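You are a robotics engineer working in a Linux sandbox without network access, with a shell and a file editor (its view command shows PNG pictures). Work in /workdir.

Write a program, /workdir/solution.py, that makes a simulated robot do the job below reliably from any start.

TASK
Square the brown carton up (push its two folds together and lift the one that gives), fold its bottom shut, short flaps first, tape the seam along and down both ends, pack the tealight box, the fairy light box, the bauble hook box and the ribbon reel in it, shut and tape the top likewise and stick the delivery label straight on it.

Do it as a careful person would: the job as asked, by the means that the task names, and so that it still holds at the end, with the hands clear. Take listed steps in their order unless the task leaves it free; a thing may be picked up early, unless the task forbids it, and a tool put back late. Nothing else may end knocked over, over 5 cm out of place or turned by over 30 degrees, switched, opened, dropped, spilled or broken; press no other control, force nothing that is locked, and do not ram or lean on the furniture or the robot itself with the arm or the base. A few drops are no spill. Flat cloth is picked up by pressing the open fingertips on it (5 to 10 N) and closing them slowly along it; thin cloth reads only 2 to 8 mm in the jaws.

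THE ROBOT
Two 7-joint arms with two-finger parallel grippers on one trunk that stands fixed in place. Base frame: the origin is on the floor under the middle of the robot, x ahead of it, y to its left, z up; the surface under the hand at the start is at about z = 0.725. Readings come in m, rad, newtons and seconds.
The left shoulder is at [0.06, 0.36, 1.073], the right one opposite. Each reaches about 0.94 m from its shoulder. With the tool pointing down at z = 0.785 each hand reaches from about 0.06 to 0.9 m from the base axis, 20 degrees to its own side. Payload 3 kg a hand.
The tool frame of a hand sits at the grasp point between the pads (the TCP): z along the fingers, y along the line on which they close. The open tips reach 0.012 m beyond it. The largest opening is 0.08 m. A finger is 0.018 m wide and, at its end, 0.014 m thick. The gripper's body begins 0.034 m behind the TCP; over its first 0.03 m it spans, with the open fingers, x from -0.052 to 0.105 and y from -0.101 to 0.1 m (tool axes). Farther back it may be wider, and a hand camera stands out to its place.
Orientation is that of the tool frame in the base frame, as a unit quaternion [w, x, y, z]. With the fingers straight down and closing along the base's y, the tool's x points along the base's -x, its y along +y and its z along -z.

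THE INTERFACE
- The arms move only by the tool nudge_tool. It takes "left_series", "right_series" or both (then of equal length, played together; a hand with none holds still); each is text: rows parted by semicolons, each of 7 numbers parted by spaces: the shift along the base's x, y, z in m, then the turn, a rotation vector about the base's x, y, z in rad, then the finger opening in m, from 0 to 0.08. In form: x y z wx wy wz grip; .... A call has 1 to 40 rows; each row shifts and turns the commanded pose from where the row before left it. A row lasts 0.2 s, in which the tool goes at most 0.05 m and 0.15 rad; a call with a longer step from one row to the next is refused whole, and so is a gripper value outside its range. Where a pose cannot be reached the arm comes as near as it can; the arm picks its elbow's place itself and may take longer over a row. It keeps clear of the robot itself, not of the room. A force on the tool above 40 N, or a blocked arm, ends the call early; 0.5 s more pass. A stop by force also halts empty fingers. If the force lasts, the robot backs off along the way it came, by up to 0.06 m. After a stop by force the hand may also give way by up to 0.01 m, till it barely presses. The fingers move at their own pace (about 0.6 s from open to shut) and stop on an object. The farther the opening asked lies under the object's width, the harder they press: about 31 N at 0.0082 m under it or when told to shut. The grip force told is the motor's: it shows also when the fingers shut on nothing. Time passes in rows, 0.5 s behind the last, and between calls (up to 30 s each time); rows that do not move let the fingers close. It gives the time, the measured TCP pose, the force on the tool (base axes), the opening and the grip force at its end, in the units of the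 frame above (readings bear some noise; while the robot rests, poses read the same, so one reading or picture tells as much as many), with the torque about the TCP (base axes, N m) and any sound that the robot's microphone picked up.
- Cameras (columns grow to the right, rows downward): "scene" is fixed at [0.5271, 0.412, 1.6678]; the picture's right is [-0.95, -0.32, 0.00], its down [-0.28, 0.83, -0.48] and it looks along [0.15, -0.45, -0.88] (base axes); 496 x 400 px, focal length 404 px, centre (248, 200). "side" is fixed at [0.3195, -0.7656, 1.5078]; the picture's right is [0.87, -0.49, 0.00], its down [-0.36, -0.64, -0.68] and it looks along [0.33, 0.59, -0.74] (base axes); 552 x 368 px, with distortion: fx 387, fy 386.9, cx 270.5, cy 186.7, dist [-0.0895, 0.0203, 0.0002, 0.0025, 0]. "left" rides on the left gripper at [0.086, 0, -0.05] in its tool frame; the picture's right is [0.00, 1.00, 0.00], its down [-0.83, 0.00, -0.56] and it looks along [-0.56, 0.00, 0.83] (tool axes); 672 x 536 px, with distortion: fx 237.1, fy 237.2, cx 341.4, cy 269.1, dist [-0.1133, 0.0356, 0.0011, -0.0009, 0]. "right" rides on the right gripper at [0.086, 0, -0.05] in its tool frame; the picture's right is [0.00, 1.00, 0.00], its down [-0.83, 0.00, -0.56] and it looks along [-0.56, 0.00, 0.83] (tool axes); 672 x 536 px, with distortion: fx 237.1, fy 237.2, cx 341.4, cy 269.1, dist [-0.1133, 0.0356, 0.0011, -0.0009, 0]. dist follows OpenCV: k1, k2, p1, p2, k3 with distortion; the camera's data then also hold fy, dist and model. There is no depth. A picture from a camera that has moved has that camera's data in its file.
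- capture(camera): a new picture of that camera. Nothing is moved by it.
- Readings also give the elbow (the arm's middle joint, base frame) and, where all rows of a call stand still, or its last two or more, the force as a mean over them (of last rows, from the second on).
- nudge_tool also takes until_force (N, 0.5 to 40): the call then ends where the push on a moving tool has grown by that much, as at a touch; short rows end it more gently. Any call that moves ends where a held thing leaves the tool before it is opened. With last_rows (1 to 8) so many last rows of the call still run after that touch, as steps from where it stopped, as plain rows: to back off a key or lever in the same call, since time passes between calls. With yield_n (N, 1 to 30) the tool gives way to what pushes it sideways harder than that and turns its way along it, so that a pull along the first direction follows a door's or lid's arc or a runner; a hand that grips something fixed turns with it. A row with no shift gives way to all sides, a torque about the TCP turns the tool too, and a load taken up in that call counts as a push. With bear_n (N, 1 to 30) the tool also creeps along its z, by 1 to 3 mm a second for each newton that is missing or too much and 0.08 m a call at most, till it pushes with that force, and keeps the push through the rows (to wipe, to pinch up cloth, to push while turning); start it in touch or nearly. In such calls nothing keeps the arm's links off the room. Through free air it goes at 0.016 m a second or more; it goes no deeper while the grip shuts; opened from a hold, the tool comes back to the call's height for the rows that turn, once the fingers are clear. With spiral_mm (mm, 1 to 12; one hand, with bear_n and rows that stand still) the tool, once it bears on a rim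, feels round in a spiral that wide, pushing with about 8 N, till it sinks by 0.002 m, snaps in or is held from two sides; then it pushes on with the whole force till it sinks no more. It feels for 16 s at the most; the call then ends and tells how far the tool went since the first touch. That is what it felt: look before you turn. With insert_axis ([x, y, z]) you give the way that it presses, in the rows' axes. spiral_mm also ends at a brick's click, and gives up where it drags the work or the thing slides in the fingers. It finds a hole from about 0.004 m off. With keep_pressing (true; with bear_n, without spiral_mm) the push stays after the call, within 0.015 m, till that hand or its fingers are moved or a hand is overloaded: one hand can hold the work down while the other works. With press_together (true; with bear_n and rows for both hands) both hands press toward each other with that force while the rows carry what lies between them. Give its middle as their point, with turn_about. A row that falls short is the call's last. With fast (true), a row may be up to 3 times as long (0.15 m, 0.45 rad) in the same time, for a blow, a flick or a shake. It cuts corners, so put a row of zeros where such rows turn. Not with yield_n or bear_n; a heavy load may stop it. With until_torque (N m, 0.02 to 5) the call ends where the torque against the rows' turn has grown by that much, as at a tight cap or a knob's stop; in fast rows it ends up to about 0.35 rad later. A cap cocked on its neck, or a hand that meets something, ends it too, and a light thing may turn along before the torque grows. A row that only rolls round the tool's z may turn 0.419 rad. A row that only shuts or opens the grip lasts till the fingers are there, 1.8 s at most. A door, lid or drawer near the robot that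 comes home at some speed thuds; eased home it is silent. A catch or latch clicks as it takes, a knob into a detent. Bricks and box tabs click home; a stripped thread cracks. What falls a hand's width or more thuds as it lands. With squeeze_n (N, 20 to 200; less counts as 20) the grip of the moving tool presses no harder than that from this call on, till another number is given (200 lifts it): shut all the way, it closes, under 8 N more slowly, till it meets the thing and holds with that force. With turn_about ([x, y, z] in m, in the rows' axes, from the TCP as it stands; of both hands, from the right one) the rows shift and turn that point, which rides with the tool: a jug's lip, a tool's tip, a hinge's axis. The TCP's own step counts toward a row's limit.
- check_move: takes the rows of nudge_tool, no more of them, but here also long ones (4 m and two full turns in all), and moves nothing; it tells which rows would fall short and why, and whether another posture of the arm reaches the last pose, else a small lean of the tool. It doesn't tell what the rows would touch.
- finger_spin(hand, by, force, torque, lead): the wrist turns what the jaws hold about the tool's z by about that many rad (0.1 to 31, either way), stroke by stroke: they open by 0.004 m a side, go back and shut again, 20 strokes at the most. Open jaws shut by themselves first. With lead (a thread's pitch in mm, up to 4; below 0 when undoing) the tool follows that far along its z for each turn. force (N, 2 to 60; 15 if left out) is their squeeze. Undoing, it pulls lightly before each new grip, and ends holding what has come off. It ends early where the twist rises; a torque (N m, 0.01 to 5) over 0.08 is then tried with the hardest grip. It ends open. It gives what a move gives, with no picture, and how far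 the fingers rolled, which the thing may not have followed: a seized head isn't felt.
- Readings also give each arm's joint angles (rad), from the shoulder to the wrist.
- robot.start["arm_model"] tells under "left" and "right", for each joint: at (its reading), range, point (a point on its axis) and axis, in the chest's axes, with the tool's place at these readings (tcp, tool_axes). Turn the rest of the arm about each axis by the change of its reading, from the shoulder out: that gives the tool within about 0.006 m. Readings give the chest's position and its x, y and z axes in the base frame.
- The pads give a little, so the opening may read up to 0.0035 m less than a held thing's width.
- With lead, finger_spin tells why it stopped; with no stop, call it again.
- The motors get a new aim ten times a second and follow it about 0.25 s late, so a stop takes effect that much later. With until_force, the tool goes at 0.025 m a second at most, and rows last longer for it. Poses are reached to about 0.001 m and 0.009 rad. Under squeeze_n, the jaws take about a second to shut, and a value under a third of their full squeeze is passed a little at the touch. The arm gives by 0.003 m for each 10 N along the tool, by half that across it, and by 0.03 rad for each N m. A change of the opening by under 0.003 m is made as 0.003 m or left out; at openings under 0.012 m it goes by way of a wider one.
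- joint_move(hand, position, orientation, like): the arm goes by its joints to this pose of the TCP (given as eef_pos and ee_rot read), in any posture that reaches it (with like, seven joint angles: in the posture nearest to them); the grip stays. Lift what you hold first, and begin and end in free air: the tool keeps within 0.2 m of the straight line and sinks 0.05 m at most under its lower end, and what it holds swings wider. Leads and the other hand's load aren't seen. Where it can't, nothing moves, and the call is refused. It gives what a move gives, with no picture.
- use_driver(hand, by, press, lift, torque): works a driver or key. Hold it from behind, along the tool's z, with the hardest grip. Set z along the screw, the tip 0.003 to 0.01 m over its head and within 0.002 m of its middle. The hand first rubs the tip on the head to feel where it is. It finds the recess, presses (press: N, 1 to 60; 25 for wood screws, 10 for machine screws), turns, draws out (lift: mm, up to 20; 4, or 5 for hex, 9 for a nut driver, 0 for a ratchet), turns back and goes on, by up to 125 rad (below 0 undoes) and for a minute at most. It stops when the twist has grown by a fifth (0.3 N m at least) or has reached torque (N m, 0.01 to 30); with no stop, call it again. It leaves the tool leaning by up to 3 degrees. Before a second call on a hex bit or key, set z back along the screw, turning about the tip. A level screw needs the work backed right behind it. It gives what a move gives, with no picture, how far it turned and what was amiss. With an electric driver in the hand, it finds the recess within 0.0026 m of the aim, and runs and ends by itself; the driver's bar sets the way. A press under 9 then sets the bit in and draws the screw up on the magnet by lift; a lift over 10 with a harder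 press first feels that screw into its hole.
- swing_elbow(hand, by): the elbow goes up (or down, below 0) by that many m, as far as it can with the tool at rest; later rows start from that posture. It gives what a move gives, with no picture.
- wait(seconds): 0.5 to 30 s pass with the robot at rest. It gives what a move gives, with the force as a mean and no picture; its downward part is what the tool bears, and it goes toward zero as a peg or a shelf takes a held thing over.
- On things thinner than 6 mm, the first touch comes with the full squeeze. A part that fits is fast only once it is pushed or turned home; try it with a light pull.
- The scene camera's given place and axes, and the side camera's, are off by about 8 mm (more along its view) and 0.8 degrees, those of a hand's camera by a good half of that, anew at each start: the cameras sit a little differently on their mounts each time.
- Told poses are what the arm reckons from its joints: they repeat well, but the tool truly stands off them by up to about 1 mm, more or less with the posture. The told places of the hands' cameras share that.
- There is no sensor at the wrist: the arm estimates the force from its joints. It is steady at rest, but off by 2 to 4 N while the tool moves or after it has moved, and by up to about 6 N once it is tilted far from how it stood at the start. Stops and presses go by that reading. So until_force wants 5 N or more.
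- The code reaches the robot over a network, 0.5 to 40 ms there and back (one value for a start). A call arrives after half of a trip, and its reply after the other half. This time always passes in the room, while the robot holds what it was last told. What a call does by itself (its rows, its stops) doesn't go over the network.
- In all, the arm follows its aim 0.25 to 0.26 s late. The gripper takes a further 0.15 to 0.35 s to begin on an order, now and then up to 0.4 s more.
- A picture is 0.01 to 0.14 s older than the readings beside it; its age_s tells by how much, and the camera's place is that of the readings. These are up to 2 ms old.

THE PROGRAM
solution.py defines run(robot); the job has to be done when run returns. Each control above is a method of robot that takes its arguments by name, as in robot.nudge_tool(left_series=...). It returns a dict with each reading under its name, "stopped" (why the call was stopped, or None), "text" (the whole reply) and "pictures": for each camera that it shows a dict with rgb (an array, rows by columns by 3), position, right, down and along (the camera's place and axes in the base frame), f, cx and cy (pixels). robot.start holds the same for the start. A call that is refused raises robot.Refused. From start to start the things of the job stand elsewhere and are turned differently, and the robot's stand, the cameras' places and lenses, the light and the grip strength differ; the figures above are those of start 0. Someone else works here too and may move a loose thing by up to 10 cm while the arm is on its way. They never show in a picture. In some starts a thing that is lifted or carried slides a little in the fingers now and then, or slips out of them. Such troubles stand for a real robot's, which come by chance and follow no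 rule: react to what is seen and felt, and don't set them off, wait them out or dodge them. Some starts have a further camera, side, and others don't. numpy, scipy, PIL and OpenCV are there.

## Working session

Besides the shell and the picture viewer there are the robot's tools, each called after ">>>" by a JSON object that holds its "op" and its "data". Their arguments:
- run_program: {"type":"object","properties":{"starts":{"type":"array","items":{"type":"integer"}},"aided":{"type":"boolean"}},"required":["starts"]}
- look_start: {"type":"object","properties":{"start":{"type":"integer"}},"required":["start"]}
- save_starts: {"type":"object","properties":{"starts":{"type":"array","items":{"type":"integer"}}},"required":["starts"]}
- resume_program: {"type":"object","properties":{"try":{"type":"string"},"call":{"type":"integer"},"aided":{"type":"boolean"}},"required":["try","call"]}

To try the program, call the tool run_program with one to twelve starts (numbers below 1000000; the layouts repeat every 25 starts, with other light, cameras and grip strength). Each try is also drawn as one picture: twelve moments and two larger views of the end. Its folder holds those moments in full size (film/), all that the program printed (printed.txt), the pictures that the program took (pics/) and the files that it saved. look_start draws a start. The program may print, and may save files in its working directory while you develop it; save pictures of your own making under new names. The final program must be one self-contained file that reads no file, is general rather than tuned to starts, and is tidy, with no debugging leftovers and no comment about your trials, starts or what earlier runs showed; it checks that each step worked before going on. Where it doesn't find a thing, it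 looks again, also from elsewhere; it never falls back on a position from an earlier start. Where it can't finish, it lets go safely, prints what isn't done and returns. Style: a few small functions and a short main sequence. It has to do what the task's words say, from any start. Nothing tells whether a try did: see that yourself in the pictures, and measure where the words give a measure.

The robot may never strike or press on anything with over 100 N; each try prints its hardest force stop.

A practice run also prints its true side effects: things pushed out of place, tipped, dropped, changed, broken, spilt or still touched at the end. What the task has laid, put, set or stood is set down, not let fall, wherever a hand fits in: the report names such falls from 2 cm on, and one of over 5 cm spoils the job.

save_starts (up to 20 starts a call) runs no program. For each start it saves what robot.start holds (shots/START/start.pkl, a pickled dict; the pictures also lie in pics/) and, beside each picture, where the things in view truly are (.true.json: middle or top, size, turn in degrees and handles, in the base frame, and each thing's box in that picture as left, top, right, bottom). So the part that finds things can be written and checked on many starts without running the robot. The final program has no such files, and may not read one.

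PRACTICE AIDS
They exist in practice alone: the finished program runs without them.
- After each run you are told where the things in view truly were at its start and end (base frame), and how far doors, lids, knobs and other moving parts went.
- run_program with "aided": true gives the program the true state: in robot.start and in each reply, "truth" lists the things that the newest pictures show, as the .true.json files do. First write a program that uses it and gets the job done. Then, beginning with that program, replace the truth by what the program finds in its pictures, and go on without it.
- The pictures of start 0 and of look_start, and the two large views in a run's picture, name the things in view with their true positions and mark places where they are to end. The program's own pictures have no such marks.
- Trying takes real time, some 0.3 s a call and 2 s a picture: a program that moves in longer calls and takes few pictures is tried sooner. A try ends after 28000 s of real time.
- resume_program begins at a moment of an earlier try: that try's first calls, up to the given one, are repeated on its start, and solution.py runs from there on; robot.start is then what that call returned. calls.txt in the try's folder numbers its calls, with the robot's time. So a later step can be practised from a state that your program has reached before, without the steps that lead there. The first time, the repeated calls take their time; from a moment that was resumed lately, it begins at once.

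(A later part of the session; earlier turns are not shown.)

>>> {"op": "run_program", "data": {"starts": [141,142,143,144,145,146,147,148,149,150,151,152], "aided": true}}

```text
start 141: the program ran to its end; ended at 787 s after 400 calls; force stops 0; side effects: order ribbon was dropped, not set down; picture: runs/062_start141/film.png
truly, at the start (base frame, m): brown carton middle [0.666, -0.1, 0.727], turned -74.0 degrees; tealight box middle [0.606, 0.101, 0.743], turned -28.0 degrees; brown carton inside top [0.623, -0.112, 0.803], turned -74.0 degrees; fairy light box middle [0.705, 0.231, 0.745], turned 105.0 degrees; bauble hook box middle [0.588, 0.266, 0.737], turned 30.0 degrees; ribbon reel middle [0.793, 0.113, 0.74], turned 152.0 degrees; delivery label middle [0.832, -0.663, 0.8], turned -69.0 degrees; brown carton back bottom flap middle [0.621, -0.268, 0.736], turned to 0.0 degrees (shut 90.0, open 0.0); brown carton back wall middle [0.707, -0.244, 0.736], turned to 178.0 degrees (shut 90.0, open 0.0); brown carton front bottom flap middle [0.581, -0.124, 0.727], turned to 0.0 degrees (shut 90.0, open 0.0); brown carton left bottom flap middle [0.575, -0.089, 0.733], turned to 0.0 degrees (shut 90.0, open 0.0); red tape gun middle [0.698, -0.454, 0.754], turned 2.0 degrees; brown carton left wall middle [0.657, -0.066, 0.733], turned to 2.0 degrees (shut 90.0, open 0.0); brown carton back top flap middle [0.792, -0.22, 0.736], turned to 0.0 degrees (shut 90.0, open 0.0); brown carton left top flap middle [0.739, -0.043, 0.733], turned to 0.0 degrees (shut 90.0, open 0.0); brown carton front top flap middle [0.752, -0.076, 0.727], turned to 0.0 degrees (shut 90.0, open 0.0)
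truly, at the end (base frame, m): brown carton middle [0.654, -0.064, 0.777], turned -8.0 degrees; tealight box middle [0.673, -0.142, 0.749], turned -103.0 degrees; brown carton inside top [0.644, -0.14, 0.733], turned -8.0 degrees; fairy light box middle [0.612, -0.141, 0.752], turned -92.0 degrees; bauble hook box middle [0.653, -0.105, 0.781], turned 82.0 degrees; ribbon reel middle [0.759, -0.016, 0.74], turned -59.0 degrees; delivery label middle [0.832, -0.663, 0.8], turned -69.0 degrees; red tape gun middle [0.699, -0.452, 0.754], turned 2.0 degrees; brown carton back top flap middle [0.63, -0.248, 0.85], turned to -55.0 degrees (shut 90.0, open 0.0); label feeder middle [0.856, -0.654, 0.762], turned -69.0 degrees; brown carton back wall middle [0.634, -0.217, 0.777], turned to 90.4 degrees (shut 90.0, open 0.0); wooden gift tray middle [0.706, 0.64, 0.74], turned -90.0 degrees; brown carton right top flap middle [0.783, -0.159, 0.85], turned to -47.6 degrees (shut 90.0, open 0.0)
truly, parts that move: brown carton back bottom flap turns from 90 (shut) to 0 (open) degrees: 0 at the start, -98.8 to 90.3 on the way, 90 at the end; brown carton back wall turns from 90 (shut) to 0 (open) degrees: 178 at the start, 45 to 178 on the way, 90.4 at the end; brown carton front bottom flap turns from 90 (shut) to 0 (open) degrees: 0 at the start, -99.5 to 90.3 on the way, 90.1 at the end; brown carton left bottom flap turns from 90 (shut) to 0 (open) degrees: 0 at the start, 0 to 103.3 on the way, 89.8 at the end; brown carton left wall turns from 90 (shut) to 0 (open) degrees: 2 at the start, 2 to 135 on the way, 89.6 at the end; brown carton back top flap turns from 90 (shut) to 0 (open) degrees: 0 at the start, -98.1 to 5.9 on the way, -55 at the end; brown carton left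 top flap turns from 90 (shut) to 0 (open) degrees: 0 at the start, -84.3 to 0 on the way, -47.9 at the end; brown carton front top flap turns from 90 (shut) to 0 (open) degrees: 0 at the start, -99 to 5.3 on the way, -55.7 at the end
Trouble: the tealight box has been moved
Trouble: a thing has slipped from the hand
Trouble: a thing has slipped from the hand
Trouble: the ribbon reel cannot be gripped
Trouble: the ribbon reel cannot be gripped
Trouble: the ribbon reel cannot be gripped
Trouble: the ribbon reel cannot be gripped
Not done pack the ribbon reel

start 142: the program ran to its end; ended at 1272 s after 658 calls; force stops 0; side effects: order tealights was dropped, not set down; picture: runs/062_start142/film.png
truly, at the start (base frame, m): brown carton middle [0.654, -0.071, 0.727], turned -82.0 degrees; tealight box middle [0.686, 0.255, 0.743], turned -172.0 degrees; brown carton inside top [0.609, -0.078, 0.803], turned -82.0 degrees; fairy light box middle [0.867, 0.334, 0.745], turned -11.0 degrees; bauble hook box middle [0.922, 0.177, 0.737], turned 25.0 degrees; ribbon reel middle [0.759, 0.137, 0.74], turned -106.0 degrees; delivery label middle [0.889, -0.619, 0.8], turned -105.0 degrees; brown carton back bottom flap middle [0.588, -0.232, 0.736], turned to 0.0 degrees (shut 90.0, open 0.0); brown carton back wall middle [0.675, -0.219, 0.736], turned to 178.0 degrees (shut 90.0, open 0.0); brown carton front bottom flap middle [0.566, -0.084, 0.727], turned to 0.0 degrees (shut 90.0, open 0.0); brown carton left bottom flap middle [0.564, -0.049, 0.733], turned to 0.0 degrees (shut 90.0, open 0.0); brown carton left wall middle [0.648, -0.036, 0.733], turned to 2.0 degrees (shut 90.0, open 0.0); brown carton back top flap middle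 [0.763, -0.206, 0.736], turned to 0.0 degrees (shut 90.0, open 0.0); brown carton front top flap middle [0.741, -0.058, 0.727], turned to 0.0 degrees (shut 90.0, open 0.0); brown carton left top flap middle [0.732, -0.024, 0.733], turned to 0.0 degrees (shut 90.0, open 0.0)
truly, at the end (base frame, m): brown carton middle [0.648, -0.073, 0.777], turned -10.0 degrees; tealight box middle [0.629, -0.161, 0.749], turned 69.0 degrees; fairy light box middle [0.561, -0.147, 0.757], turned 90.0 degrees; bauble hook box middle [0.642, -0.112, 0.783], turned 80.0 degrees; ribbon reel middle [0.63, -0.182, 0.785], turned -86.0 degrees; delivery label middle [0.625, -0.117, 0.83], turned -101.0 degrees; red tape gun middle [0.83, -0.434, 0.754], turned 2.0 degrees; brown carton back top flap middle [0.627, -0.187, 0.828], turned to 90.1 degrees (shut 90.0, open 0.0); brown carton back wall middle [0.62, -0.224, 0.777], turned to 90.1 degrees (shut 90.0, open 0.0); brown carton right top flap middle [0.706, -0.162, 0.824], turned to 89.9 degrees (shut 90.0, open 0.0); label feeder middle [0.914, -0.625, 0.762], turned -105.0 degrees; brown carton left top flap middle [0.561, -0.136, 0.824], turned to 89.9 degrees (shut 90.0, open 0.0); wooden gift tray middle [0.756, 0.69, 0.74], turned -90.0 degrees; brown carton right wall middle [0.744, -0.169, 0.777], turned to 89.9 degrees (shut 90.0, open 0.0)
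truly, parts that move: brown carton back bottom flap turns from 90 (shut) to 0 (open) degrees: 0 at the start, -97.9 to 90.3 on the way, 90 at the end; brown carton back wall turns from 90 (shut) to 0 (open) degrees: 178 at the start, 45 to 178 on the way, 90.1 at the end; brown carton front bottom flap turns from 90 (shut) to 0 (open) degrees: 0 at the start, -99.4 to 90.3 on the way, 90 at the end; brown carton left bottom flap turns from 90 (shut) to 0 (open) degrees: 0 at the start, 0 to 102.8 on the way, 89.7 at the end; brown carton left wall turns from 90 (shut) to 0 (open) degrees: 2 at the start, 2 to 135 on the way, 89.9 at the end; brown carton back top flap turns from 90 (shut) to 0 (open) degrees: 0 at the start, -97.9 to 90.3 on the way, 90.1 at the end; brown carton front top flap turns from 90 (shut) to 0 (open) degrees: 0 at the start, -99.1 to 90.3 on the way, 90.2 at the end; brown carton left top flap turns from 90 (shut) to 0 (open) degrees: 0 at the start, -84 to 102.3 on the way, 89.9 at the end
Trouble: a thing has slipped from the hand
Trouble: a thing has slipped from the hand
Trouble: a thing has slipped from the hand
Trouble: a thing has slipped from the hand
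Trouble: a thing has slipped from the hand
Trouble: a thing has slipped from the hand

start 143: the program ran to its end; ended at 692 s after 342 calls; force stops 0; side effects: order lights was dropped, not set down; picture: runs/062_start143/film.png
truly, at the start (base frame, m): brown carton middle [0.701, -0.12, 0.727], turned -90.0 degrees; tealight box middle [0.569, 0.19, 0.743], turned 88.0 degrees; brown carton inside top [0.656, -0.12, 0.803], turned -90.0 degrees; fairy light box middle [0.695, 0.219, 0.745], turned -19.0 degrees; bauble hook box middle [0.781, 0.293, 0.737], turned -85.0 degrees; ribbon reel middle [0.818, 0.058, 0.74], turned 21.0 degrees; delivery label middle [0.801, -0.645, 0.8], turned -90.0 degrees; brown carton back bottom flap middle [0.612, -0.27, 0.736], turned to 0.0 degrees (shut 90.0, open 0.0); brown carton back wall middle [0.701, -0.27, 0.736], turned to 178.0 degrees (shut 90.0, open 0.0); brown carton right wall middle [0.701, -0.305, 0.729], turned to 2.0 degrees (shut 90.0, open 0.0); brown carton left bottom flap middle [0.616, -0.085, 0.733], turned to 0.0 degrees (shut 90.0, open 0.0); brown carton front bottom flap middle [0.612, -0.12, 0.727], turned to 0.0 degrees (shut 90.0, open 0.0); brown carton left wall middle [0.701, -0.085, 0.733], turned to 2.0 degrees (shut 90.0, open 0.0); red tape gun middle [0.725, -0.483, 0.754], turned 5.0 degrees; brown carton back top flap middle [0.79, -0.27, 0.736], turned to 0.0 degrees (shut 90.0, open 0.0); brown carton left top flap middle [0.786, -0.085, 0.733], turned to 0.0 degrees (shut 90.0, open 0.0)
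truly, at the end (base frame, m): brown carton middle [0.653, -0.061, 0.777], turned -9.0 degrees; tealight box middle [0.672, -0.141, 0.749], turned -105.0 degrees; brown carton inside top [0.641, -0.137, 0.733], turned -9.0 degrees; fairy light box middle [0.701, 0.067, 0.745], turned -14.0 degrees; bauble hook box middle [0.781, 0.293, 0.737], turned -85.0 degrees; ribbon reel middle [0.699, 0.341, 0.74], turned 21.0 degrees; delivery label middle [0.801, -0.645, 0.8], turned -90.0 degrees; red tape gun middle [0.728, -0.482, 0.754], turned 5.0 degrees; brown carton back top flap middle [0.629, -0.245, 0.85], turned to -55.6 degrees (shut 90.0, open 0.0); label feeder middle [0.827, -0.645, 0.762], turned -90.0 degrees; brown carton back wall middle [0.634, -0.214, 0.777], turned to 92.4 degrees (shut 90.0, open 0.0); wooden gift tray middle [0.706, 0.64, 0.74], turned -90.0 degrees; brown carton right top flap middle [0.782, -0.158, 0.85], turned to -48.2 degrees (shut 90.0, open 0.0)
truly, parts that move: brown carton back bottom flap turns from 90 (shut) to 0 (open) degrees: 0 at the start, -99.4 to 90.3 on the way, 90 at the end; brown carton back wall turns from 90 (shut) to 0 (open) degrees: 178 at the start, 45 to 178 on the way, 92.4 at the end; brown carton right wall turns from 90 (shut) to 0 (open) degrees: 2 at the start, 2 to 135 on the way, 87.6 at the end; brown carton left bottom flap turns from 90 (shut) to 0 (open) degrees: 0 at the start, 0 to 104.4 on the way, 89.8 at the end; brown carton front bottom flap turns from 90 (shut) to 0 (open) degrees: 0 at the start, -98.8 to 90.3 on the way, 90.1 at the end; brown carton left wall turns from 90 (shut) to 0 (open) degrees: 2 at the start, 2 to 135 on the way, 87.6 at the end; brown carton back top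 flap turns from 90 (shut) to 0 (open) degrees: 0 at the start, -99.2 to 2.5 on the way, -55.6 at the end; brown carton left top flap turns from 90 (shut) to 0 (open) degrees: 0 at the start, -85.2 to 0 on the way, -48.5 at the end
Trouble: a thing has slipped from the hand
Trouble: a thing has slipped from the hand
Trouble: a thing has slipped from the hand
Trouble: the fairy light box cannot be gripped
Trouble: the fairy light box cannot be gripped
Trouble: the fairy light box cannot be gripped
Not done pack the fairy light box

start 144: the program ran to its end; ended at 1058 s after 495 calls; force stops 0; side effects: none; picture: runs/062_start144/film.png
truly, at the start (base frame, m): brown carton middle [0.717, -0.11, 0.727], turned -75.0 degrees; tealight box middle [0.686, 0.099, 0.743], turned 149.0 degrees; brown carton inside top [0.674, -0.121, 0.803], turned -75.0 degrees; fairy light box middle [0.874, 0.072, 0.745], turned 130.0 degrees; bauble hook box middle [0.718, 0.227, 0.737], turned 42.0 degrees; ribbon reel middle [0.876, 0.268, 0.74], turned 176.0 degrees; delivery label middle [0.787, -0.698, 0.8], turned -71.0 degrees; brown carton back bottom flap middle [0.669, -0.277, 0.736], turned to 0.0 degrees (shut 90.0, open 0.0); brown carton right bottom flap middle [0.682, -0.31, 0.729], turned to -0.0 degrees (shut 90.0, open 0.0); brown carton front bottom flap middle [0.631, -0.132, 0.727], turned to 0.0 degrees (shut 90.0, open 0.0); brown carton left bottom flap middle [0.626, -0.097, 0.733], turned to 0.0 degrees (shut 90.0, open 0.0); brown carton back wall middle [0.755, -0.255, 0.736], turned to 178.0 degrees (shut 90.0, open 0.0); brown carton right wall middle [0.764, -0.289, 0.729], turned to 2.0 degrees (shut 90.0, open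 0.0); brown carton left wall middle [0.708, -0.076, 0.733], turned to 2.0 degrees (shut 90.0, open 0.0); brown carton left top flap middle [0.791, -0.054, 0.733], turned to 0.0 degrees (shut 90.0, open 0.0); brown carton back top flap middle [0.841, -0.232, 0.736], turned to 0.0 degrees (shut 90.0, open 0.0)
truly, at the end (base frame, m): brown carton middle [0.651, -0.057, 0.777], turned -10.0 degrees; tealight box middle [0.667, -0.137, 0.749], turned -105.0 degrees; brown carton inside top [0.637, -0.132, 0.733], turned -10.0 degrees; fairy light box middle [0.608, -0.129, 0.752], turned -95.0 degrees; bauble hook box middle [0.647, -0.096, 0.781], turned 82.0 degrees; delivery label middle [0.628, -0.102, 0.83], turned -100.0 degrees; red tape gun middle [0.859, -0.485, 0.754], turned 9.0 degrees; label feeder middle [0.812, -0.689, 0.762], turned -71.0 degrees; brown carton back top flap middle [0.636, -0.171, 0.828], turned to 90.0 degrees (shut 90.0, open 0.0); wooden gift tray middle [0.706, 0.64, 0.74], turned -90.0 degrees; brown carton back wall middle [0.629, -0.209, 0.777], turned to 92.1 degrees (shut 90.0, open 0.0); brown carton right top flap middle [0.712, -0.147, 0.824], turned to 89.9 degrees (shut 90.0, open 0.0)
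truly, parts that move: brown carton back bottom flap turns from 90 (shut) to 0 (open) degrees: 0 at the start, -99.3 to 90.3 on the way, 90 at the end; brown carton right bottom flap turns from 90 (shut) to 0 (open) degrees: -0 at the start, -0 to 103.1 on the way, 89.7 at the end; brown carton front bottom flap turns from 90 (shut) to 0 (open) degrees: 0 at the start, -99 to 90.4 on the way, 90 at the end; brown carton left bottom flap turns from 90 (shut) to 0 (open) degrees: 0 at the start, 0 to 105 on the way, 89.7 at the end; brown carton back wall turns from 90 (shut) to 0 (open) degrees: 178 at the start, 45 to 178 on the way, 92.1 at the end; brown carton right wall turns from 90 (shut) to 0 (open) degrees: 2 at the start, 2 to 135 on the way, 87.9 at the end; brown carton left wall turns from 90 (shut) to 0 (open) degrees: 2 at the start, 2 to 135 on the way, 87.9 at the end; brown carton left top flap turns from 90 (shut) to 0 (open) degrees: 0 at the start, -84.6 to 101.8 on the way, 89.9 at the end
Trouble: a thing has slipped from the hand

start 145: the program ran to its end; ended at 684 s after 355 calls; force stops 0; side effects: none; picture: runs/062_start145/film.png
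truly, at the start (base frame, m): brown carton middle [0.706, -0.155, 0.727], turned -115.0 degrees; tealight box middle [0.781, 0.068, 0.743], turned -92.0 degrees; brown carton inside top [0.665, -0.136, 0.803], turned -115.0 degrees; fairy light box middle [0.741, 0.218, 0.745], turned -150.0 degrees; bauble hook box middle [0.608, 0.073, 0.737], turned 55.0 degrees; ribbon reel middle [0.861, 0.239, 0.74], turned 118.0 degrees; delivery label middle [0.858, -0.663, 0.8], turned -94.0 degrees; brown carton back bottom flap middle [0.562, -0.254, 0.736], turned to 0.0 degrees (shut 90.0, open 0.0); brown carton right bottom flap middle [0.551, -0.288, 0.729], turned to -0.0 degrees (shut 90.0, open 0.0); brown carton back wall middle [0.643, -0.291, 0.736], turned to 178.0 degrees (shut 90.0, open 0.0); brown carton back top flap middle [0.724, -0.328, 0.736], turned to 0.0 degrees (shut 90.0, open 0.0); brown carton left bottom flap middle [0.643, -0.088, 0.733], turned to 0.0 degrees (shut 90.0, open 0.0); brown carton front bottom flap middle [0.625, -0.118, 0.727], turned to 0.0 degrees (shut 90.0, open 0.0); brown carton left wall middle [0.72, -0.123, 0.733], turned to 2.0 degrees (shut 90.0, open 0.0); red tape gun middle [0.764, -0.456, 0.754], turned -1.0 degrees; brown carton front top flap middle [0.786, -0.192, 0.727], turned to 0.0 degrees (shut 90.0, open 0.0)
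truly, at the end (base frame, m): brown carton middle [0.648, -0.068, 0.777], turned -8.0 degrees; tealight box middle [0.723, 0.22, 0.783], turned -71.0 degrees; brown carton inside top [0.637, -0.144, 0.733], turned -8.0 degrees; fairy light box middle [0.741, 0.218, 0.745], turned -150.0 degrees; bauble hook box middle [0.62, 0.259, 0.737], turned 56.0 degrees; ribbon reel middle [0.861, 0.239, 0.74], turned 118.0 degrees; delivery label middle [0.858, -0.663, 0.8], turned -94.0 degrees; brown carton back top flap middle [0.622, -0.251, 0.85], turned to -55.2 degrees (shut 90.0, open 0.0); red tape gun middle [0.77, -0.455, 0.754], turned -1.0 degrees; brown carton back wall middle [0.626, -0.22, 0.777], turned to 90.1 degrees (shut 90.0, open 0.0); wooden gift tray middle [0.706, 0.64, 0.74], turned -90.0 degrees; brown carton right top flap middle [0.776, -0.164, 0.85], turned to -48.0 degrees (shut 90.0, open 0.0); label feeder middle [0.884, -0.665, 0.762], turned -94.0 degrees
truly, parts that move: brown carton back bottom flap turns from 90 (shut) to 0 (open) degrees: 0 at the start, -98.6 to 90.3 on the way, 90 at the end; brown carton right bottom flap turns from 90 (shut) to 0 (open) degrees: -0 at the start, -0 to 104.8 on the way, 89.8 at the end; brown carton back wall turns from 90 (shut) to 0 (open) degrees: 178 at the start, 45 to 178 on the way, 90.1 at the end; brown carton back top flap turns from 90 (shut) to 0 (open) degrees: 0 at the start, -98.5 to 3.8 on the way, -55.2 at the end; brown carton left bottom flap turns from 90 (shut) to 0 (open) degrees: 0 at the start, 0 to 103 on the way, 89.8 at the end; brown carton front bottom flap turns from 90 (shut) to 0 (open) degrees: 0 at the start, -98.8 to 90.3 on the way, 90.1 at the end; brown carton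 left wall turns from 90 (shut) to 0 (open) degrees: 2 at the start, 2 to 135 on the way, 89.9 at the end; brown carton front top flap turns from 90 (shut) to 0 (open) degrees: 0 at the start, -98.4 to 5.2 on the way, -55.3 at the end
Trouble: the tealight box has been moved
Trouble: a thing has slipped from the hand
Trouble: a thing has slipped from the hand
Trouble: a thing has slipped from the hand
Trouble: the tealight box is not seen in the carton
Trouble: the tealight box is not seen in the carton
Not done pack the tealight box

start 146: the program ran to its end; ended at 547 s after 262 calls; force stops 0; side effects: none; picture: runs/062_start146/film.png
truly, at the start (base frame, m): brown carton middle [0.658, -0.14, 0.727], turned -75.0 degrees; tealight box middle [0.625, 0.186, 0.743], turned 171.0 degrees; brown carton inside top [0.615, -0.151, 0.803], turned -75.0 degrees; fairy light box middle [0.662, 0.087, 0.745], turned -53.0 degrees; bauble hook box middle [0.815, 0.001, 0.737], turned -107.0 degrees; ribbon reel middle [0.774, 0.181, 0.74], turned -128.0 degrees; delivery label middle [0.712, -0.706, 0.8], turned -71.0 degrees; brown carton back bottom flap middle [0.61, -0.308, 0.736], turned to 0.0 degrees (shut 90.0, open 0.0); brown carton right bottom flap middle [0.622, -0.341, 0.729], turned to -0.0 degrees (shut 90.0, open 0.0); brown carton front bottom flap middle [0.572, -0.163, 0.727], turned to 0.0 degrees (shut 90.0, open 0.0); brown carton left bottom flap middle [0.567, -0.128, 0.733], turned to 0.0 degrees (shut 90.0, open 0.0); brown carton back wall middle [0.696, -0.285, 0.736], turned to 178.0 degrees (shut 90.0, open 0.0); brown carton left wall middle [0.649, -0.106, 0.733], turned to 2.0 degrees (shut 90.0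, open 0.0); red tape gun middle [0.711, -0.482, 0.754], turned 26.0 degrees; brown carton back top flap middle [0.782, -0.263, 0.736], turned to 0.0 degrees (shut 90.0, open 0.0); brown carton front top flap middle [0.744, -0.118, 0.727], turned to 0.0 degrees (shut 90.0, open 0.0)
truly, at the end (base frame, m): brown carton middle [0.672, 0.117, 0.851], turned 173.0 degrees; tealight box middle [0.625, 0.186, 0.743], turned 171.0 degrees; brown carton inside top [0.663, 0.041, 0.896], turned 173.0 degrees; fairy light box middle [0.62, 0.28, 0.745], turned -53.0 degrees; bauble hook box middle [0.72, 0.28, 0.737], turned -108.0 degrees; ribbon reel middle [0.774, 0.181, 0.74], turned -128.0 degrees; delivery label middle [0.712, -0.706, 0.8], turned -71.0 degrees; brown carton front bottom flap middle [0.669, 0.088, 0.927], turned to 48.5 degrees (shut 90.0, open 0.0); label feeder middle [0.736, -0.697, 0.762], turned -71.0 degrees; wooden gift tray middle [0.706, 0.64, 0.74], turned -90.0 degrees; brown carton right bottom flap middle [0.589, 0.049, 0.9], turned to 87.6 degrees (shut 90.0, open 0.0); brown carton front top flap middle [0.672, 0.116, 0.763], turned to 1.2 degrees (shut 90.0, open 0.0); brown carton left bottom flap middle [0.735, 0.032, 0.9], turned to 87.6 degrees (shut 90.0, open 0.0); brown carton right wall middle [0.551, 0.054, 0.851], turned to 89.0 degrees (shut 90.0, open 0.0); brown carton back bottom flap middle [0.655, -0.007, 0.927], turned to 49.4 degrees (shut 90.0, open 0.0)
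truly, parts that move: brown carton back bottom flap turns from 90 (shut) to 0 (open) degrees: 0 at the start, -98 to 90.3 on the way, 49.4 at the end; brown carton right bottom flap turns from 90 (shut) to 0 (open) degrees: -0 at the start, -0 to 104.1 on the way, 87.6 at the end; brown carton front bottom flap turns from 90 (shut) to 0 (open) degrees: 0 at the start, -100.3 to 90.3 on the way, 48.5 at the end; brown carton left bottom flap turns from 90 (shut) to 0 (open) degrees: 0 at the start, 0 to 103.9 on the way, 87.6 at the end; brown carton back wall turns from 90 (shut) to 0 (open) degrees: 178 at the start, 45 to 178 on the way, 91 at the end; brown carton left wall turns from 90 (shut) to 0 (open) degrees: 2 at the start, 2 to 135 on the way, 89 at the end; brown carton back top flap turns from 90 (shut) to 0 (open) degrees: 0 at the start, -0.5 to 3.9 on the way, 0.9 at the end; brown carton front top flap turns from 90 (shut) to 0 (open) degrees: 0 at the start, 0 to 5.6 on the way, 1.2 at the end
Trouble: a thing has slipped from the hand
Trouble: the tape gun cannot be reached
Trouble: the tape gun cannot be reached
Trouble: the tape gun cannot be reached
Trouble: the tape gun cannot be reached
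Trouble: the tape gun cannot be reached
Not done tape the bottom

start 147: the program ran to its end; ended at 1045 s after 531 calls; force stops 0; side effects: order hooks was dropped, not set down; picture: runs/062_start147/film.png
truly, at the start (base frame, m): brown carton middle [0.719, -0.097, 0.727], turned -90.0 degrees; tealight box middle [0.639, 0.17, 0.743], turned 5.0 degrees; brown carton inside top [0.675, -0.097, 0.803], turned -90.0 degrees; fairy light box middle [0.721, 0.093, 0.745], turned 3.0 degrees; bauble hook box middle [0.902, 0.09, 0.737], turned 151.0 degrees; ribbon reel middle [0.601, 0.064, 0.74], turned -159.0 degrees; delivery label middle [0.798, -0.657, 0.8], turned -101.0 degrees; brown carton back bottom flap middle [0.631, -0.247, 0.736], turned to 0.0 degrees (shut 90.0, open 0.0); brown carton right bottom flap middle [0.635, -0.282, 0.729], turned to -0.0 degrees (shut 90.0, open 0.0); brown carton front bottom flap middle [0.631, -0.097, 0.727], turned to 0.0 degrees (shut 90.0, open 0.0); brown carton back wall middle [0.72, -0.247, 0.736], turned to 178.0 degrees (shut 90.0, open 0.0); brown carton left bottom flap middle [0.634, -0.062, 0.733], turned to 0.0 degrees (shut 90.0, open 0.0); brown carton left wall middle [0.719, -0.062, 0.733], turned to 2.0 degrees (shut 90.0, open 0.0); brown carton back top flap middle [0.809, -0.246, 0.736], turned to 0.0 degrees (shut 90.0, open 0.0); red tape gun middle [0.757, -0.479, 0.754], turned 0.0 degrees
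truly, at the end (base frame, m): brown carton middle [0.65, -0.052, 0.777], turned -11.0 degrees; tealight box middle [0.668, -0.135, 0.749], turned 76.0 degrees; brown carton inside top [0.636, -0.128, 0.733], turned -11.0 degrees; fairy light box middle [0.607, -0.127, 0.752], turned -96.0 degrees; bauble hook box middle [0.643, -0.117, 0.781], turned -98.0 degrees; ribbon reel middle [0.624, -0.171, 0.793], turned -54.0 degrees; delivery label middle [0.627, -0.095, 0.83], turned -100.0 degrees; red tape gun middle [0.758, -0.478, 0.754], turned 0.0 degrees; label feeder middle [0.824, -0.662, 0.762], turned -101.0 degrees; wooden gift tray middle [0.706, 0.64, 0.74], turned -90.0 degrees; brown carton back top flap middle [0.635, -0.167, 0.828], turned to 90.0 degrees (shut 90.0, open 0.0); brown carton back wall middle [0.628, -0.204, 0.777], turned to 92.3 degrees (shut 90.0, open 0.0); brown carton right top flap middle [0.711, -0.143, 0.824], turned to 89.9 degrees (shut 90.0, open 0.0)
truly, parts that move: brown carton back bottom flap turns from 90 (shut) to 0 (open) degrees: 0 at the start, -99.1 to 90.3 on the way, 90 at the end; brown carton right bottom flap turns from 90 (shut) to 0 (open) degrees: -0 at the start, -0 to 103.8 on the way, 89.7 at the end; brown carton front bottom flap turns from 90 (shut) to 0 (open) degrees: 0 at the start, -99.2 to 90.4 on the way, 90 at the end; brown carton back wall turns from 90 (shut) to 0 (open) degrees: 178 at the start, 45 to 178 on the way, 92.3 at the end; brown carton left bottom flap turns from 90 (shut) to 0 (open) degrees: 0 at the start, 0 to 104.7 on the way, 89.7 at the end; brown carton left wall turns from 90 (shut) to 0 (open) degrees: 2 at the start, 2 to 135 on the way, 87.7 at the end; brown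 carton back top flap turns from 90 (shut) to 0 (open) degrees: 0 at the start, -98.7 to 90.3 on the way, 90 at the end; brown carton left top flap turns from 90 (shut) to 0 (open) degrees: 0 at the start, -83.7 to 101.8 on the way, 89.9 at the end
Trouble: a thing has slipped from the hand
Trouble: a thing has slipped from the hand
Trouble: a thing has slipped from the hand
Trouble: a thing has slipped from the hand

start 148: the program ran to its end; ended at 1210 s after 619 calls; force stops 0; side effects: none; picture: runs/062_start148/film.png
truly, at the start (base frame, m): brown carton middle [0.696, -0.049, 0.727], turned -75.0 degrees; tealight box middle [0.69, 0.162, 0.743], turned -128.0 degrees; brown carton inside top [0.653, -0.061, 0.803], turned -75.0 degrees; fairy light box middle [0.903, 0.326, 0.745], turned -43.0 degrees; bauble hook box middle [0.845, 0.205, 0.737], turned -99.0 degrees; ribbon reel middle [0.756, 0.33, 0.74], turned -84.0 degrees; delivery label middle [0.734, -0.639, 0.8], turned -78.0 degrees; brown carton back bottom flap middle [0.649, -0.217, 0.736], turned to 0.0 degrees (shut 90.0, open 0.0); brown carton front bottom flap middle [0.61, -0.072, 0.727], turned to 0.0 degrees (shut 90.0, open 0.0); brown carton left bottom flap middle [0.605, -0.037, 0.733], turned to 0.0 degrees (shut 90.0, open 0.0); brown carton left wall middle [0.687, -0.016, 0.733], turned to 2.0 degrees (shut 90.0, open 0.0); brown carton left top flap middle [0.77, 0.006, 0.733], turned to 0.0 degrees (shut 90.0, open 0.0); brown carton back wall middle [0.735, -0.194, 0.736], turned to 178.0 degrees (shut 90.0, open 0.0); brown carton front top flap middle [0.782, -0.027, 0.727], turned to 0.0 degrees (shut 90.0, open 0.0); brown carton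 back top flap middle [0.82, -0.172, 0.736], turned to 0.0 degrees (shut 90.0, open 0.0)
truly, at the end (base frame, m): brown carton middle [0.644, -0.062, 0.777], turned -8.0 degrees; tealight box middle [0.661, -0.142, 0.749], turned -103.0 degrees; brown carton inside top [0.633, -0.137, 0.733], turned -8.0 degrees; fairy light box middle [0.601, -0.14, 0.752], turned -93.0 degrees; bauble hook box middle [0.64, -0.102, 0.781], turned -97.0 degrees; ribbon reel middle [0.63, -0.171, 0.784], turned 19.0 degrees; delivery label middle [0.62, -0.105, 0.83], turned -98.0 degrees; label feeder middle [0.76, -0.634, 0.762], turned -78.0 degrees; red tape gun middle [0.792, -0.42, 0.754], turned 16.0 degrees; brown carton back top flap middle [0.628, -0.176, 0.828], turned to 90.1 degrees (shut 90.0, open 0.0); brown carton back wall middle [0.623, -0.214, 0.777], turned to 90.6 degrees (shut 90.0, open 0.0); brown carton right top flap middle [0.706, -0.149, 0.824], turned to 89.9 degrees (shut 90.0, open 0.0); wooden gift tray middle [0.756, 0.69, 0.74], turned -90.0 degrees; brown carton left top flap middle [0.561, -0.127, 0.824], turned to 89.9 degrees (shut 90.0, open 0.0)
truly, parts that move: brown carton back bottom flap turns from 90 (shut) to 0 (open) degrees: 0 at the start, -99.7 to 90.3 on the way, 90 at the end; brown carton front bottom flap turns from 90 (shut) to 0 (open) degrees: 0 at the start, -97.7 to 90.3 on the way, 90 at the end; brown carton left bottom flap turns from 90 (shut) to 0 (open) degrees: 0 at the start, 0 to 104.6 on the way, 89.7 at the end; brown carton left wall turns from 90 (shut) to 0 (open) degrees: 2 at the start, 2 to 135 on the way, 89.4 at the end; brown carton left top flap turns from 90 (shut) to 0 (open) degrees: 0 at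 the start, -84.2 to 101.2 on the way, 89.9 at the end; brown carton back wall turns from 90 (shut) to 0 (open) degrees: 178 at the start, 45 to 178 on the way, 90.6 at the end; brown carton front top flap turns from 90 (shut) to 0 (open) degrees: 0 at the start, -97.9 to 90.3 on the way, 90.2 at the end; brown carton back top flap turns from 90 (shut) to 0 (open) degrees: 0 at the start, -98.9 to 90.3 on the way, 90.1 at the end
Trouble: a thing has slipped from the hand
Trouble: a thing has slipped from the hand
Trouble: a thing has slipped from the hand
Trouble: a thing has slipped from the hand
Trouble: a thing has slipped from the hand
Trouble: a thing has slipped from the hand

start 149: the program ran to its end; ended at 719 s after 360 calls; force stops 6, the hardest at 40 N; side effects: order gun is still touched; picture: runs/062_start149/film.png
truly, at the start (base frame, m): brown carton middle [0.677, -0.079, 0.727], turned -80.0 degrees; tealight box middle [0.699, 0.331, 0.743], turned -105.0 degrees; brown carton inside top [0.633, -0.087, 0.803], turned -80.0 degrees; fairy light box middle [0.841, 0.04, 0.745], turned -63.0 degrees; bauble hook box middle [0.806, 0.34, 0.737], turned -67.0 degrees; ribbon reel middle [0.788, 0.194, 0.74], turned -11.0 degrees; delivery label middle [0.821, -0.603, 0.8], turned -95.0 degrees; brown carton back bottom flap middle [0.615, -0.242, 0.736], turned to 0.0 degrees (shut 90.0, open 0.0); brown carton right bottom flap middle [0.625, -0.276, 0.729], turned to -0.0 degrees (shut 90.0, open 0.0); brown carton back wall middle [0.703, -0.227, 0.736], turned to 178.0 degrees (shut 90.0, open 0.0); brown carton right wall middle [0.709, -0.261, 0.729], turned to 2.0 degrees (shut 90.0, open 0.0); brown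 carton front bottom flap middle [0.589, -0.095, 0.727], turned to 0.0 degrees (shut 90.0, open 0.0); brown carton back top flap middle [0.79, -0.211, 0.736], turned to 0.0 degrees (shut 90.0, open 0.0); brown carton left bottom flap middle [0.587, -0.059, 0.733], turned to 0.0 degrees (shut 90.0, open 0.0); brown carton left wall middle [0.67, -0.045, 0.733], turned to 2.0 degrees (shut 90.0, open 0.0); brown carton front top flap middle [0.764, -0.064, 0.727], turned to 0.0 degrees (shut 90.0, open 0.0)
truly, at the end (base frame, m): brown carton middle [0.631, -0.061, 0.851], turned 175.0 degrees; tealight box middle [0.699, 0.331, 0.743], turned -105.0 degrees; brown carton inside top [0.624, -0.138, 0.896], turned 175.0 degrees; fairy light box middle [0.599, 0.263, 0.745], turned -72.0 degrees; bauble hook box middle [0.806, 0.34, 0.737], turned -67.0 degrees; ribbon reel middle [0.788, 0.194, 0.74], turned -11.0 degrees; delivery label middle [0.821, -0.603, 0.8], turned -95.0 degrees; red tape gun middle [0.837, -0.437, 0.764], turned 3.0 degrees; label feeder middle [0.847, -0.606, 0.762], turned -95.0 degrees; brown carton back top flap middle [0.618, -0.214, 0.763], turned to 0.7 degrees (shut 90.0, open 0.0); brown carton back wall middle [0.618, -0.214, 0.851], turned to 90.1 degrees (shut 90.0, open 0.0); brown carton left top flap middle [0.736, -0.147, 0.767], turned to 0.0 degrees (shut 90.0, open 0.0); brown carton left wall middle [0.736, -0.147, 0.851], turned to 89.9 degrees (shut 90.0, open 0.0); brown carton left bottom flap middle [0.698, -0.144, 0.9], turned to 86.8 degrees (shut 90.0, open 0.0); brown carton back bottom flap middle [0.62, -0.186, 0.927], turned to 49.0 degrees (shut 90.0, open 0.0); brown carton front top flap middle [0.63,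 -0.062, 0.763], turned to 1.4 degrees (shut 90.0, open 0.0)
truly, parts that move: brown carton back bottom flap turns from 90 (shut) to 0 (open) degrees: 0 at the start, -98.9 to 90.3 on the way, 49 at the end; brown carton right bottom flap turns from 90 (shut) to 0 (open) degrees: -0 at the start, -0 to 104.4 on the way, 86.8 at the end; brown carton back wall turns from 90 (shut) to 0 (open) degrees: 178 at the start, 45 to 178 on the way, 90.1 at the end; brown carton right wall turns from 90 (shut) to 0 (open) degrees: 2 at the start, 2 to 135 on the way, 89.9 at the end; brown carton front bottom flap turns from 90 (shut) to 0 (open) degrees: 0 at the start, -98.6 to 90.3 on the way, 49 at the end; brown carton back top flap turns from 90 (shut) to 0 (open) degrees: 0 at the start, 0 to 4.7 on the way, 0.7 at the end; brown carton left bottom flap turns from 90 (shut) to 0 (open) degrees: 0 at the start, 0 to 104.5 on the way, 86.8 at the end; brown carton left wall turns from 90 (shut) to 0 (open) degrees: 2 at the start, 2 to 135 on the way, 89.9 at the end
Trouble: stopped in row 2 (right hand): the force on the tool passed its limit at 40 N (the readings are from 
Trouble: stopped in row 2 (right hand): the force on the tool passed its limit at 40 N (the readings are from 
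Trouble: stopped in row 2 (right hand): the force on the tool passed its limit at 40 N (the readings are from 
Trouble: stopped in row 2 (right hand): the force on the tool passed its limit at 40 N (the readings are from 
Trouble: a thing has slipped from the hand
Trouble: stopped in row 6 (right hand): the force on the tool passed its limit at 40 N (the readings are from 
Not done tape the bottom

start 150: the program ran to its end; ended at 819 s after 379 calls; force stops 0; side effects: none; picture: runs/062_start150/film.png
truly, at the start (base frame, m): brown carton middle [0.682, -0.052, 0.727], turned -72.0 degrees; tealight box middle [0.608, 0.188, 0.743], turned -115.0 degrees; brown carton inside top [0.639, -0.066, 0.803], turned -72.0 degrees; fairy light box middle [0.72, 0.163, 0.745], turned 15.0 degrees; bauble hook box middle [0.907, 0.109, 0.737], turned -79.0 degrees; ribbon reel middle [0.668, 0.32, 0.74], turned -57.0 degrees; delivery label middle [0.723, -0.574, 0.8], turned -86.0 degrees; brown carton back bottom flap middle [0.644, -0.222, 0.736], turned to 0.0 degrees (shut 90.0, open 0.0); brown carton back wall middle [0.728, -0.195, 0.736], turned to 178.0 degrees (shut 90.0, open 0.0); brown carton front bottom flap middle [0.597, -0.08, 0.727], turned to 0.0 degrees (shut 90.0, open 0.0); brown carton left bottom flap middle [0.59, -0.045, 0.733], turned to 0.0 degrees (shut 90.0, open 0.0); brown carton back top flap middle [0.813, -0.167, 0.736], turned to 0.0 degrees (shut 90.0, open 0.0); red tape gun middle [0.842, -0.392, 0.754], turned -12.0 degrees; brown carton left top flap middle [0.752, 0.007, 0.733], turned to 0.0 degrees (shut 90.0, open 0.0); brown carton left wall middle [0.671, -0.019, 0.733], turned to 2.0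 degrees (shut 90.0, open 0.0); label feeder middle [0.749, -0.572, 0.762], turned -86.0 degrees
truly, at the end (base frame, m): brown carton middle [0.658, 0.108, 0.851], turned 172.0 degrees; tealight box middle [0.608, 0.188, 0.743], turned -115.0 degrees; brown carton inside top [0.647, 0.032, 0.896], turned 172.0 degrees; fairy light box middle [0.72, 0.163, 0.745], turned 15.0 degrees; bauble hook box middle [0.761, 0.28, 0.737], turned -80.0 degrees; ribbon reel middle [0.668, 0.32, 0.74], turned -57.0 degrees; delivery label middle [0.723, -0.574, 0.8], turned -86.0 degrees; label feeder middle [0.749, -0.572, 0.762], turned -86.0 degrees; brown carton front bottom flap middle [0.654, 0.079, 0.927], turned to 48.5 degrees (shut 90.0, open 0.0); brown carton right bottom flap middle [0.574, 0.042, 0.9], turned to 86.8 degrees (shut 90.0, open 0.0); brown carton front top flap middle [0.658, 0.107, 0.763], turned to 1.2 degrees (shut 90.0, open 0.0); brown carton left bottom flap middle [0.72, 0.021, 0.9], turned to 86.8 degrees (shut 90.0, open 0.0)
truly, parts that move: brown carton back bottom flap turns from 90 (shut) to 0 (open) degrees: 0 at the start, -98.4 to 90.3 on the way, 48.5 at the end; brown carton back wall turns from 90 (shut) to 0 (open) degrees: 178 at the start, 45 to 178 on the way, 90.1 at the end; brown carton front bottom flap turns from 90 (shut) to 0 (open) degrees: 0 at the start, -99.5 to 90.3 on the way, 48.5 at the end; brown carton left bottom flap turns from 90 (shut) to 0 (open) degrees: 0 at the start, 0 to 106.3 on the way, 86.8 at the end; brown carton back top flap turns from 90 (shut) to 0 (open) degrees: 0 at the start, -0.3 to 2.7 on the way, 0.6 at the end; brown carton left top flap turns from 90 (shut) to 0 (open) degrees: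 0 at the start, 0 to 1.4 on the way, 1.4 at the end; brown carton left wall turns from 90 (shut) to 0 (open) degrees: 2 at the start, 2 to 135 on the way, 89.9 at the end; brown carton front top flap turns from 90 (shut) to 0 (open) degrees: 0 at the start, -0.2 to 5.5 on the way, 1.2 at the end
Trouble: a thing has slipped from the hand
Trouble: a thing has slipped from the hand
Trouble: the tape gun cannot be reached
Trouble: the tape gun cannot be reached
Trouble: the tape gun cannot be reached
Trouble: the tape gun cannot be reached
Not done tape the bottom

start 151: the program ran to its end; ended at 812 s after 443 calls; force stops 0; side effects: order ribbon was dropped, not set down; picture: runs/062_start151/film.png
truly, at the start (base frame, m): brown carton middle [0.718, -0.006, 0.727], turned -88.0 degrees; tealight box middle [0.834, 0.184, 0.743], turned -91.0 degrees; brown carton inside top [0.673, -0.008, 0.803], turned -88.0 degrees; fairy light box middle [0.683, 0.291, 0.745], turned -162.0 degrees; bauble hook box middle [0.808, 0.359, 0.737], turned 52.0 degrees; ribbon reel middle [0.701, 0.181, 0.74], turned 64.0 degrees; delivery label middle [0.742, -0.628, 0.8], turned -107.0 degrees; brown carton back bottom flap middle [0.633, -0.159, 0.736], turned to 0.0 degrees (shut 90.0, open 0.0); brown carton back wall middle [0.722, -0.156, 0.736], turned to 178.0 degrees (shut 90.0, open 0.0); brown carton front bottom flap middle [0.629, -0.009, 0.727], turned to 0.0 degrees (shut 90.0, open 0.0); brown carton back top flap middle [0.811, -0.154, 0.736], turned to 0.0 degrees (shut 90.0, open 0.0); brown carton left bottom flap middle [0.632, 0.026, 0.733], turned to 0.0 degrees (shut 90.0, open 0.0); red tape gun middle [0.758, -0.41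, 0.754], turned 9.0 degrees; brown carton left wall middle [0.717, 0.029, 0.733], turned to 2.0 degrees (shut 90.0, open 0.0); wooden gift tray middle [0.706, 0.69, 0.74], turned -90.0 degrees; yellow lip balm middle [0.801, 0.9, 0.758], turned -90.0 degrees
truly, at the end (base frame, m): brown carton middle [0.654, -0.063, 0.777], turned -7.0 degrees; tealight box middle [0.671, -0.141, 0.749], turned -104.0 degrees; brown carton inside top [0.645, -0.139, 0.733], turned -7.0 degrees; fairy light box middle [0.558, -0.134, 0.757], turned -101.0 degrees; bauble hook box middle [0.637, -0.101, 0.751], turned 81.0 degrees; ribbon reel middle [0.614, -0.16, 0.759], turned 108.0 degrees; delivery label middle [0.742, -0.628, 0.8], turned -107.0 degrees; brown carton back top flap middle [0.632, -0.246, 0.85], turned to -55.1 degrees (shut 90.0, open 0.0); label feeder middle [0.767, -0.636, 0.762], turned -107.0 degrees; red tape gun middle [0.761, -0.41, 0.754], turned 9.0 degrees; brown carton back wall middle [0.636, -0.215, 0.777], turned to 90.2 degrees (shut 90.0, open 0.0); brown carton right top flap middle [0.784, -0.156, 0.85], turned to -48.2 degrees (shut 90.0, open 0.0); wooden gift tray middle [0.706, 0.69, 0.74], turned -90.0 degrees
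truly, parts that move: brown carton back bottom flap turns from 90 (shut) to 0 (open) degrees: 0 at the start, -99.4 to 90.3 on the way, 90 at the end; brown carton back wall turns from 90 (shut) to 0 (open) degrees: 178 at the start, 45 to 178 on the way, 90.2 at the end; brown carton front bottom flap turns from 90 (shut) to 0 (open) degrees: 0 at the start, -99.3 to 90.3 on the way, 90.1 at the end; brown carton back top flap turns from 90 (shut) to 0 (open) degrees: 0 at the start, -98.5 to 4 on the way, -55.1 at the end; brown carton left bottom flap turns from 90 (shut) to 0 (open) degrees: 0 at the start, 0 to 104.1 on the way, 89.8 at the end; brown carton left wall turns from 90 (shut) to 0 (open) degrees: 2 at the start, 2 to 135 on the way, 89.8 at the end; brown carton right bottom flap turns from 90 (shut) to 0 (open) degrees: -0 at the start, -0 to 103.5 on the way, 89.8 at the end; brown carton left top flap turns from 90 (shut) to 0 (open) degrees: 0 at the start, -84.6 to 0 on the way, -48.1 at the end
Trouble: a thing has slipped from the hand
Trouble: a thing has slipped from the hand
Trouble: a thing has slipped from the hand
Trouble: the ribbon reel cannot be gripped
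Trouble: the ribbon reel cannot be gripped
Trouble: the ribbon reel cannot be gripped
Trouble: the ribbon reel cannot be gripped
Trouble: the ribbon reel cannot be gripped
Not done pack the ribbon reel

start 152: the program ran to its end; ended at 1072 s after 558 calls; force stops 0; side effects: none; picture: runs/062_start152/film.png
truly, at the start (base frame, m): brown carton middle [0.69, -0.105, 0.727], turned -98.0 degrees; tealight box middle [0.64, 0.237, 0.743], turned -108.0 degrees; brown carton inside top [0.646, -0.099, 0.803], turned -98.0 degrees; fairy light box middle [0.7, 0.086, 0.745], turned -83.0 degrees; bauble hook box middle [0.887, 0.189, 0.737], turned -109.0 degrees; ribbon reel middle [0.778, 0.098, 0.74], turned -10.0 degrees; delivery label middle [0.763, -0.645, 0.8], turned -84.0 degrees; wooden gift tray middle [0.706, 0.64, 0.74], turned -90.0 degrees; brown carton back bottom flap middle [0.581, -0.241, 0.736], turned to 0.0 degrees (shut 90.0, open 0.0); brown carton back wall middle [0.669, -0.253, 0.736], turned to 178.0 degrees (shut 90.0, open 0.0); brown carton front bottom flap middle [0.602, -0.092, 0.727], turned to 0.0 degrees (shut 90.0, open 0.0); yellow lip balm middle [0.801, 0.85, 0.758], turned -90.0 degrees; brown carton left bottom flap middle [0.61, -0.058, 0.733], turned to 0.0 degrees (shut 90.0, open 0.0); brown carton back top flap middle [0.757, -0.265, 0.736], turned to 0.0 degrees (shut 90.0, open 0.0); brown carton left wall middle [0.695, -0.07, 0.733], turned to 2.0 degrees (shut 90.0, open 0.0)
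truly, at the end (base frame, m): brown carton middle [0.633, -0.052, 0.777], turned -18.0 degrees; tealight box middle [0.646, -0.143, 0.75], turned -110.0 degrees; brown carton inside top [0.61, -0.125, 0.733], turned -18.0 degrees; fairy light box middle [0.59, -0.129, 0.751], turned 80.0 degrees; bauble hook box middle [0.631, -0.094, 0.781], turned -103.0 degrees; ribbon reel middle [0.613, -0.164, 0.784], turned -15.0 degrees; delivery label middle [0.763, -0.645, 0.8], turned -84.0 degrees; label feeder middle [0.789, -0.642, 0.762], turned -84.0 degrees; brown carton back top flap middle [0.601, -0.172, 0.853], turned to 49.2 degrees (shut 90.0, open 0.0); wooden gift tray middle [0.706, 0.64, 0.74], turned -90.0 degrees; brown carton back wall middle [0.592, -0.2, 0.777], turned to 92.2 degrees (shut 90.0, open 0.0); brown carton right top flap middle [0.682, -0.149, 0.825], turned to 88.6 degrees (shut 90.0, open 0.0); brown carton right wall middle [0.719, -0.16, 0.777], turned to 87.8 degrees (shut 90.0, open 0.0)
truly, parts that move: brown carton back bottom flap turns from 90 (shut) to 0 (open) degrees: 0 at the start, -99.2 to 90.3 on the way, 90 at the end; brown carton back wall turns from 90 (shut) to 0 (open) degrees: 178 at the start, 45 to 178 on the way, 92.2 at the end; brown carton front bottom flap turns from 90 (shut) to 0 (open) degrees: 0 at the start, -99 to 90.3 on the way, 90 at the end; brown carton left bottom flap turns from 90 (shut) to 0 (open) degrees: 0 at the start, 0 to 103.6 on the way, 89.7 at the end; brown carton back top flap turns from 90 (shut) to 0 (open) degrees: 0 at the start, -100.1 to 90.3 on the way, 49.2 at the end; brown carton left wall turns from 90 (shut) to 0 (open) degrees: 2 at the start, 2 to 135 on the way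, 87.8 at the end; brown carton right bottom flap turns from 90 (shut) to 0 (open) degrees: -0 at the start, -0 to 104.7 on the way, 89.7 at the end; brown carton right wall turns from 90 (shut) to 0 (open) degrees: 2 at the start, 2 to 88.6 on the way, 87.8 at the end
Trouble: a thing has slipped from the hand
Trouble: a thing has slipped from the hand
Trouble: a thing has slipped from the hand
Trouble: the hand did not meet the tape gun
Trouble: the hand did not meet the tape gun
Trouble: the tape gun is not where it was
Trouble: the hand did not meet the tape gun
Trouble: the hand did not meet the tape gun
Not done tape the top
```

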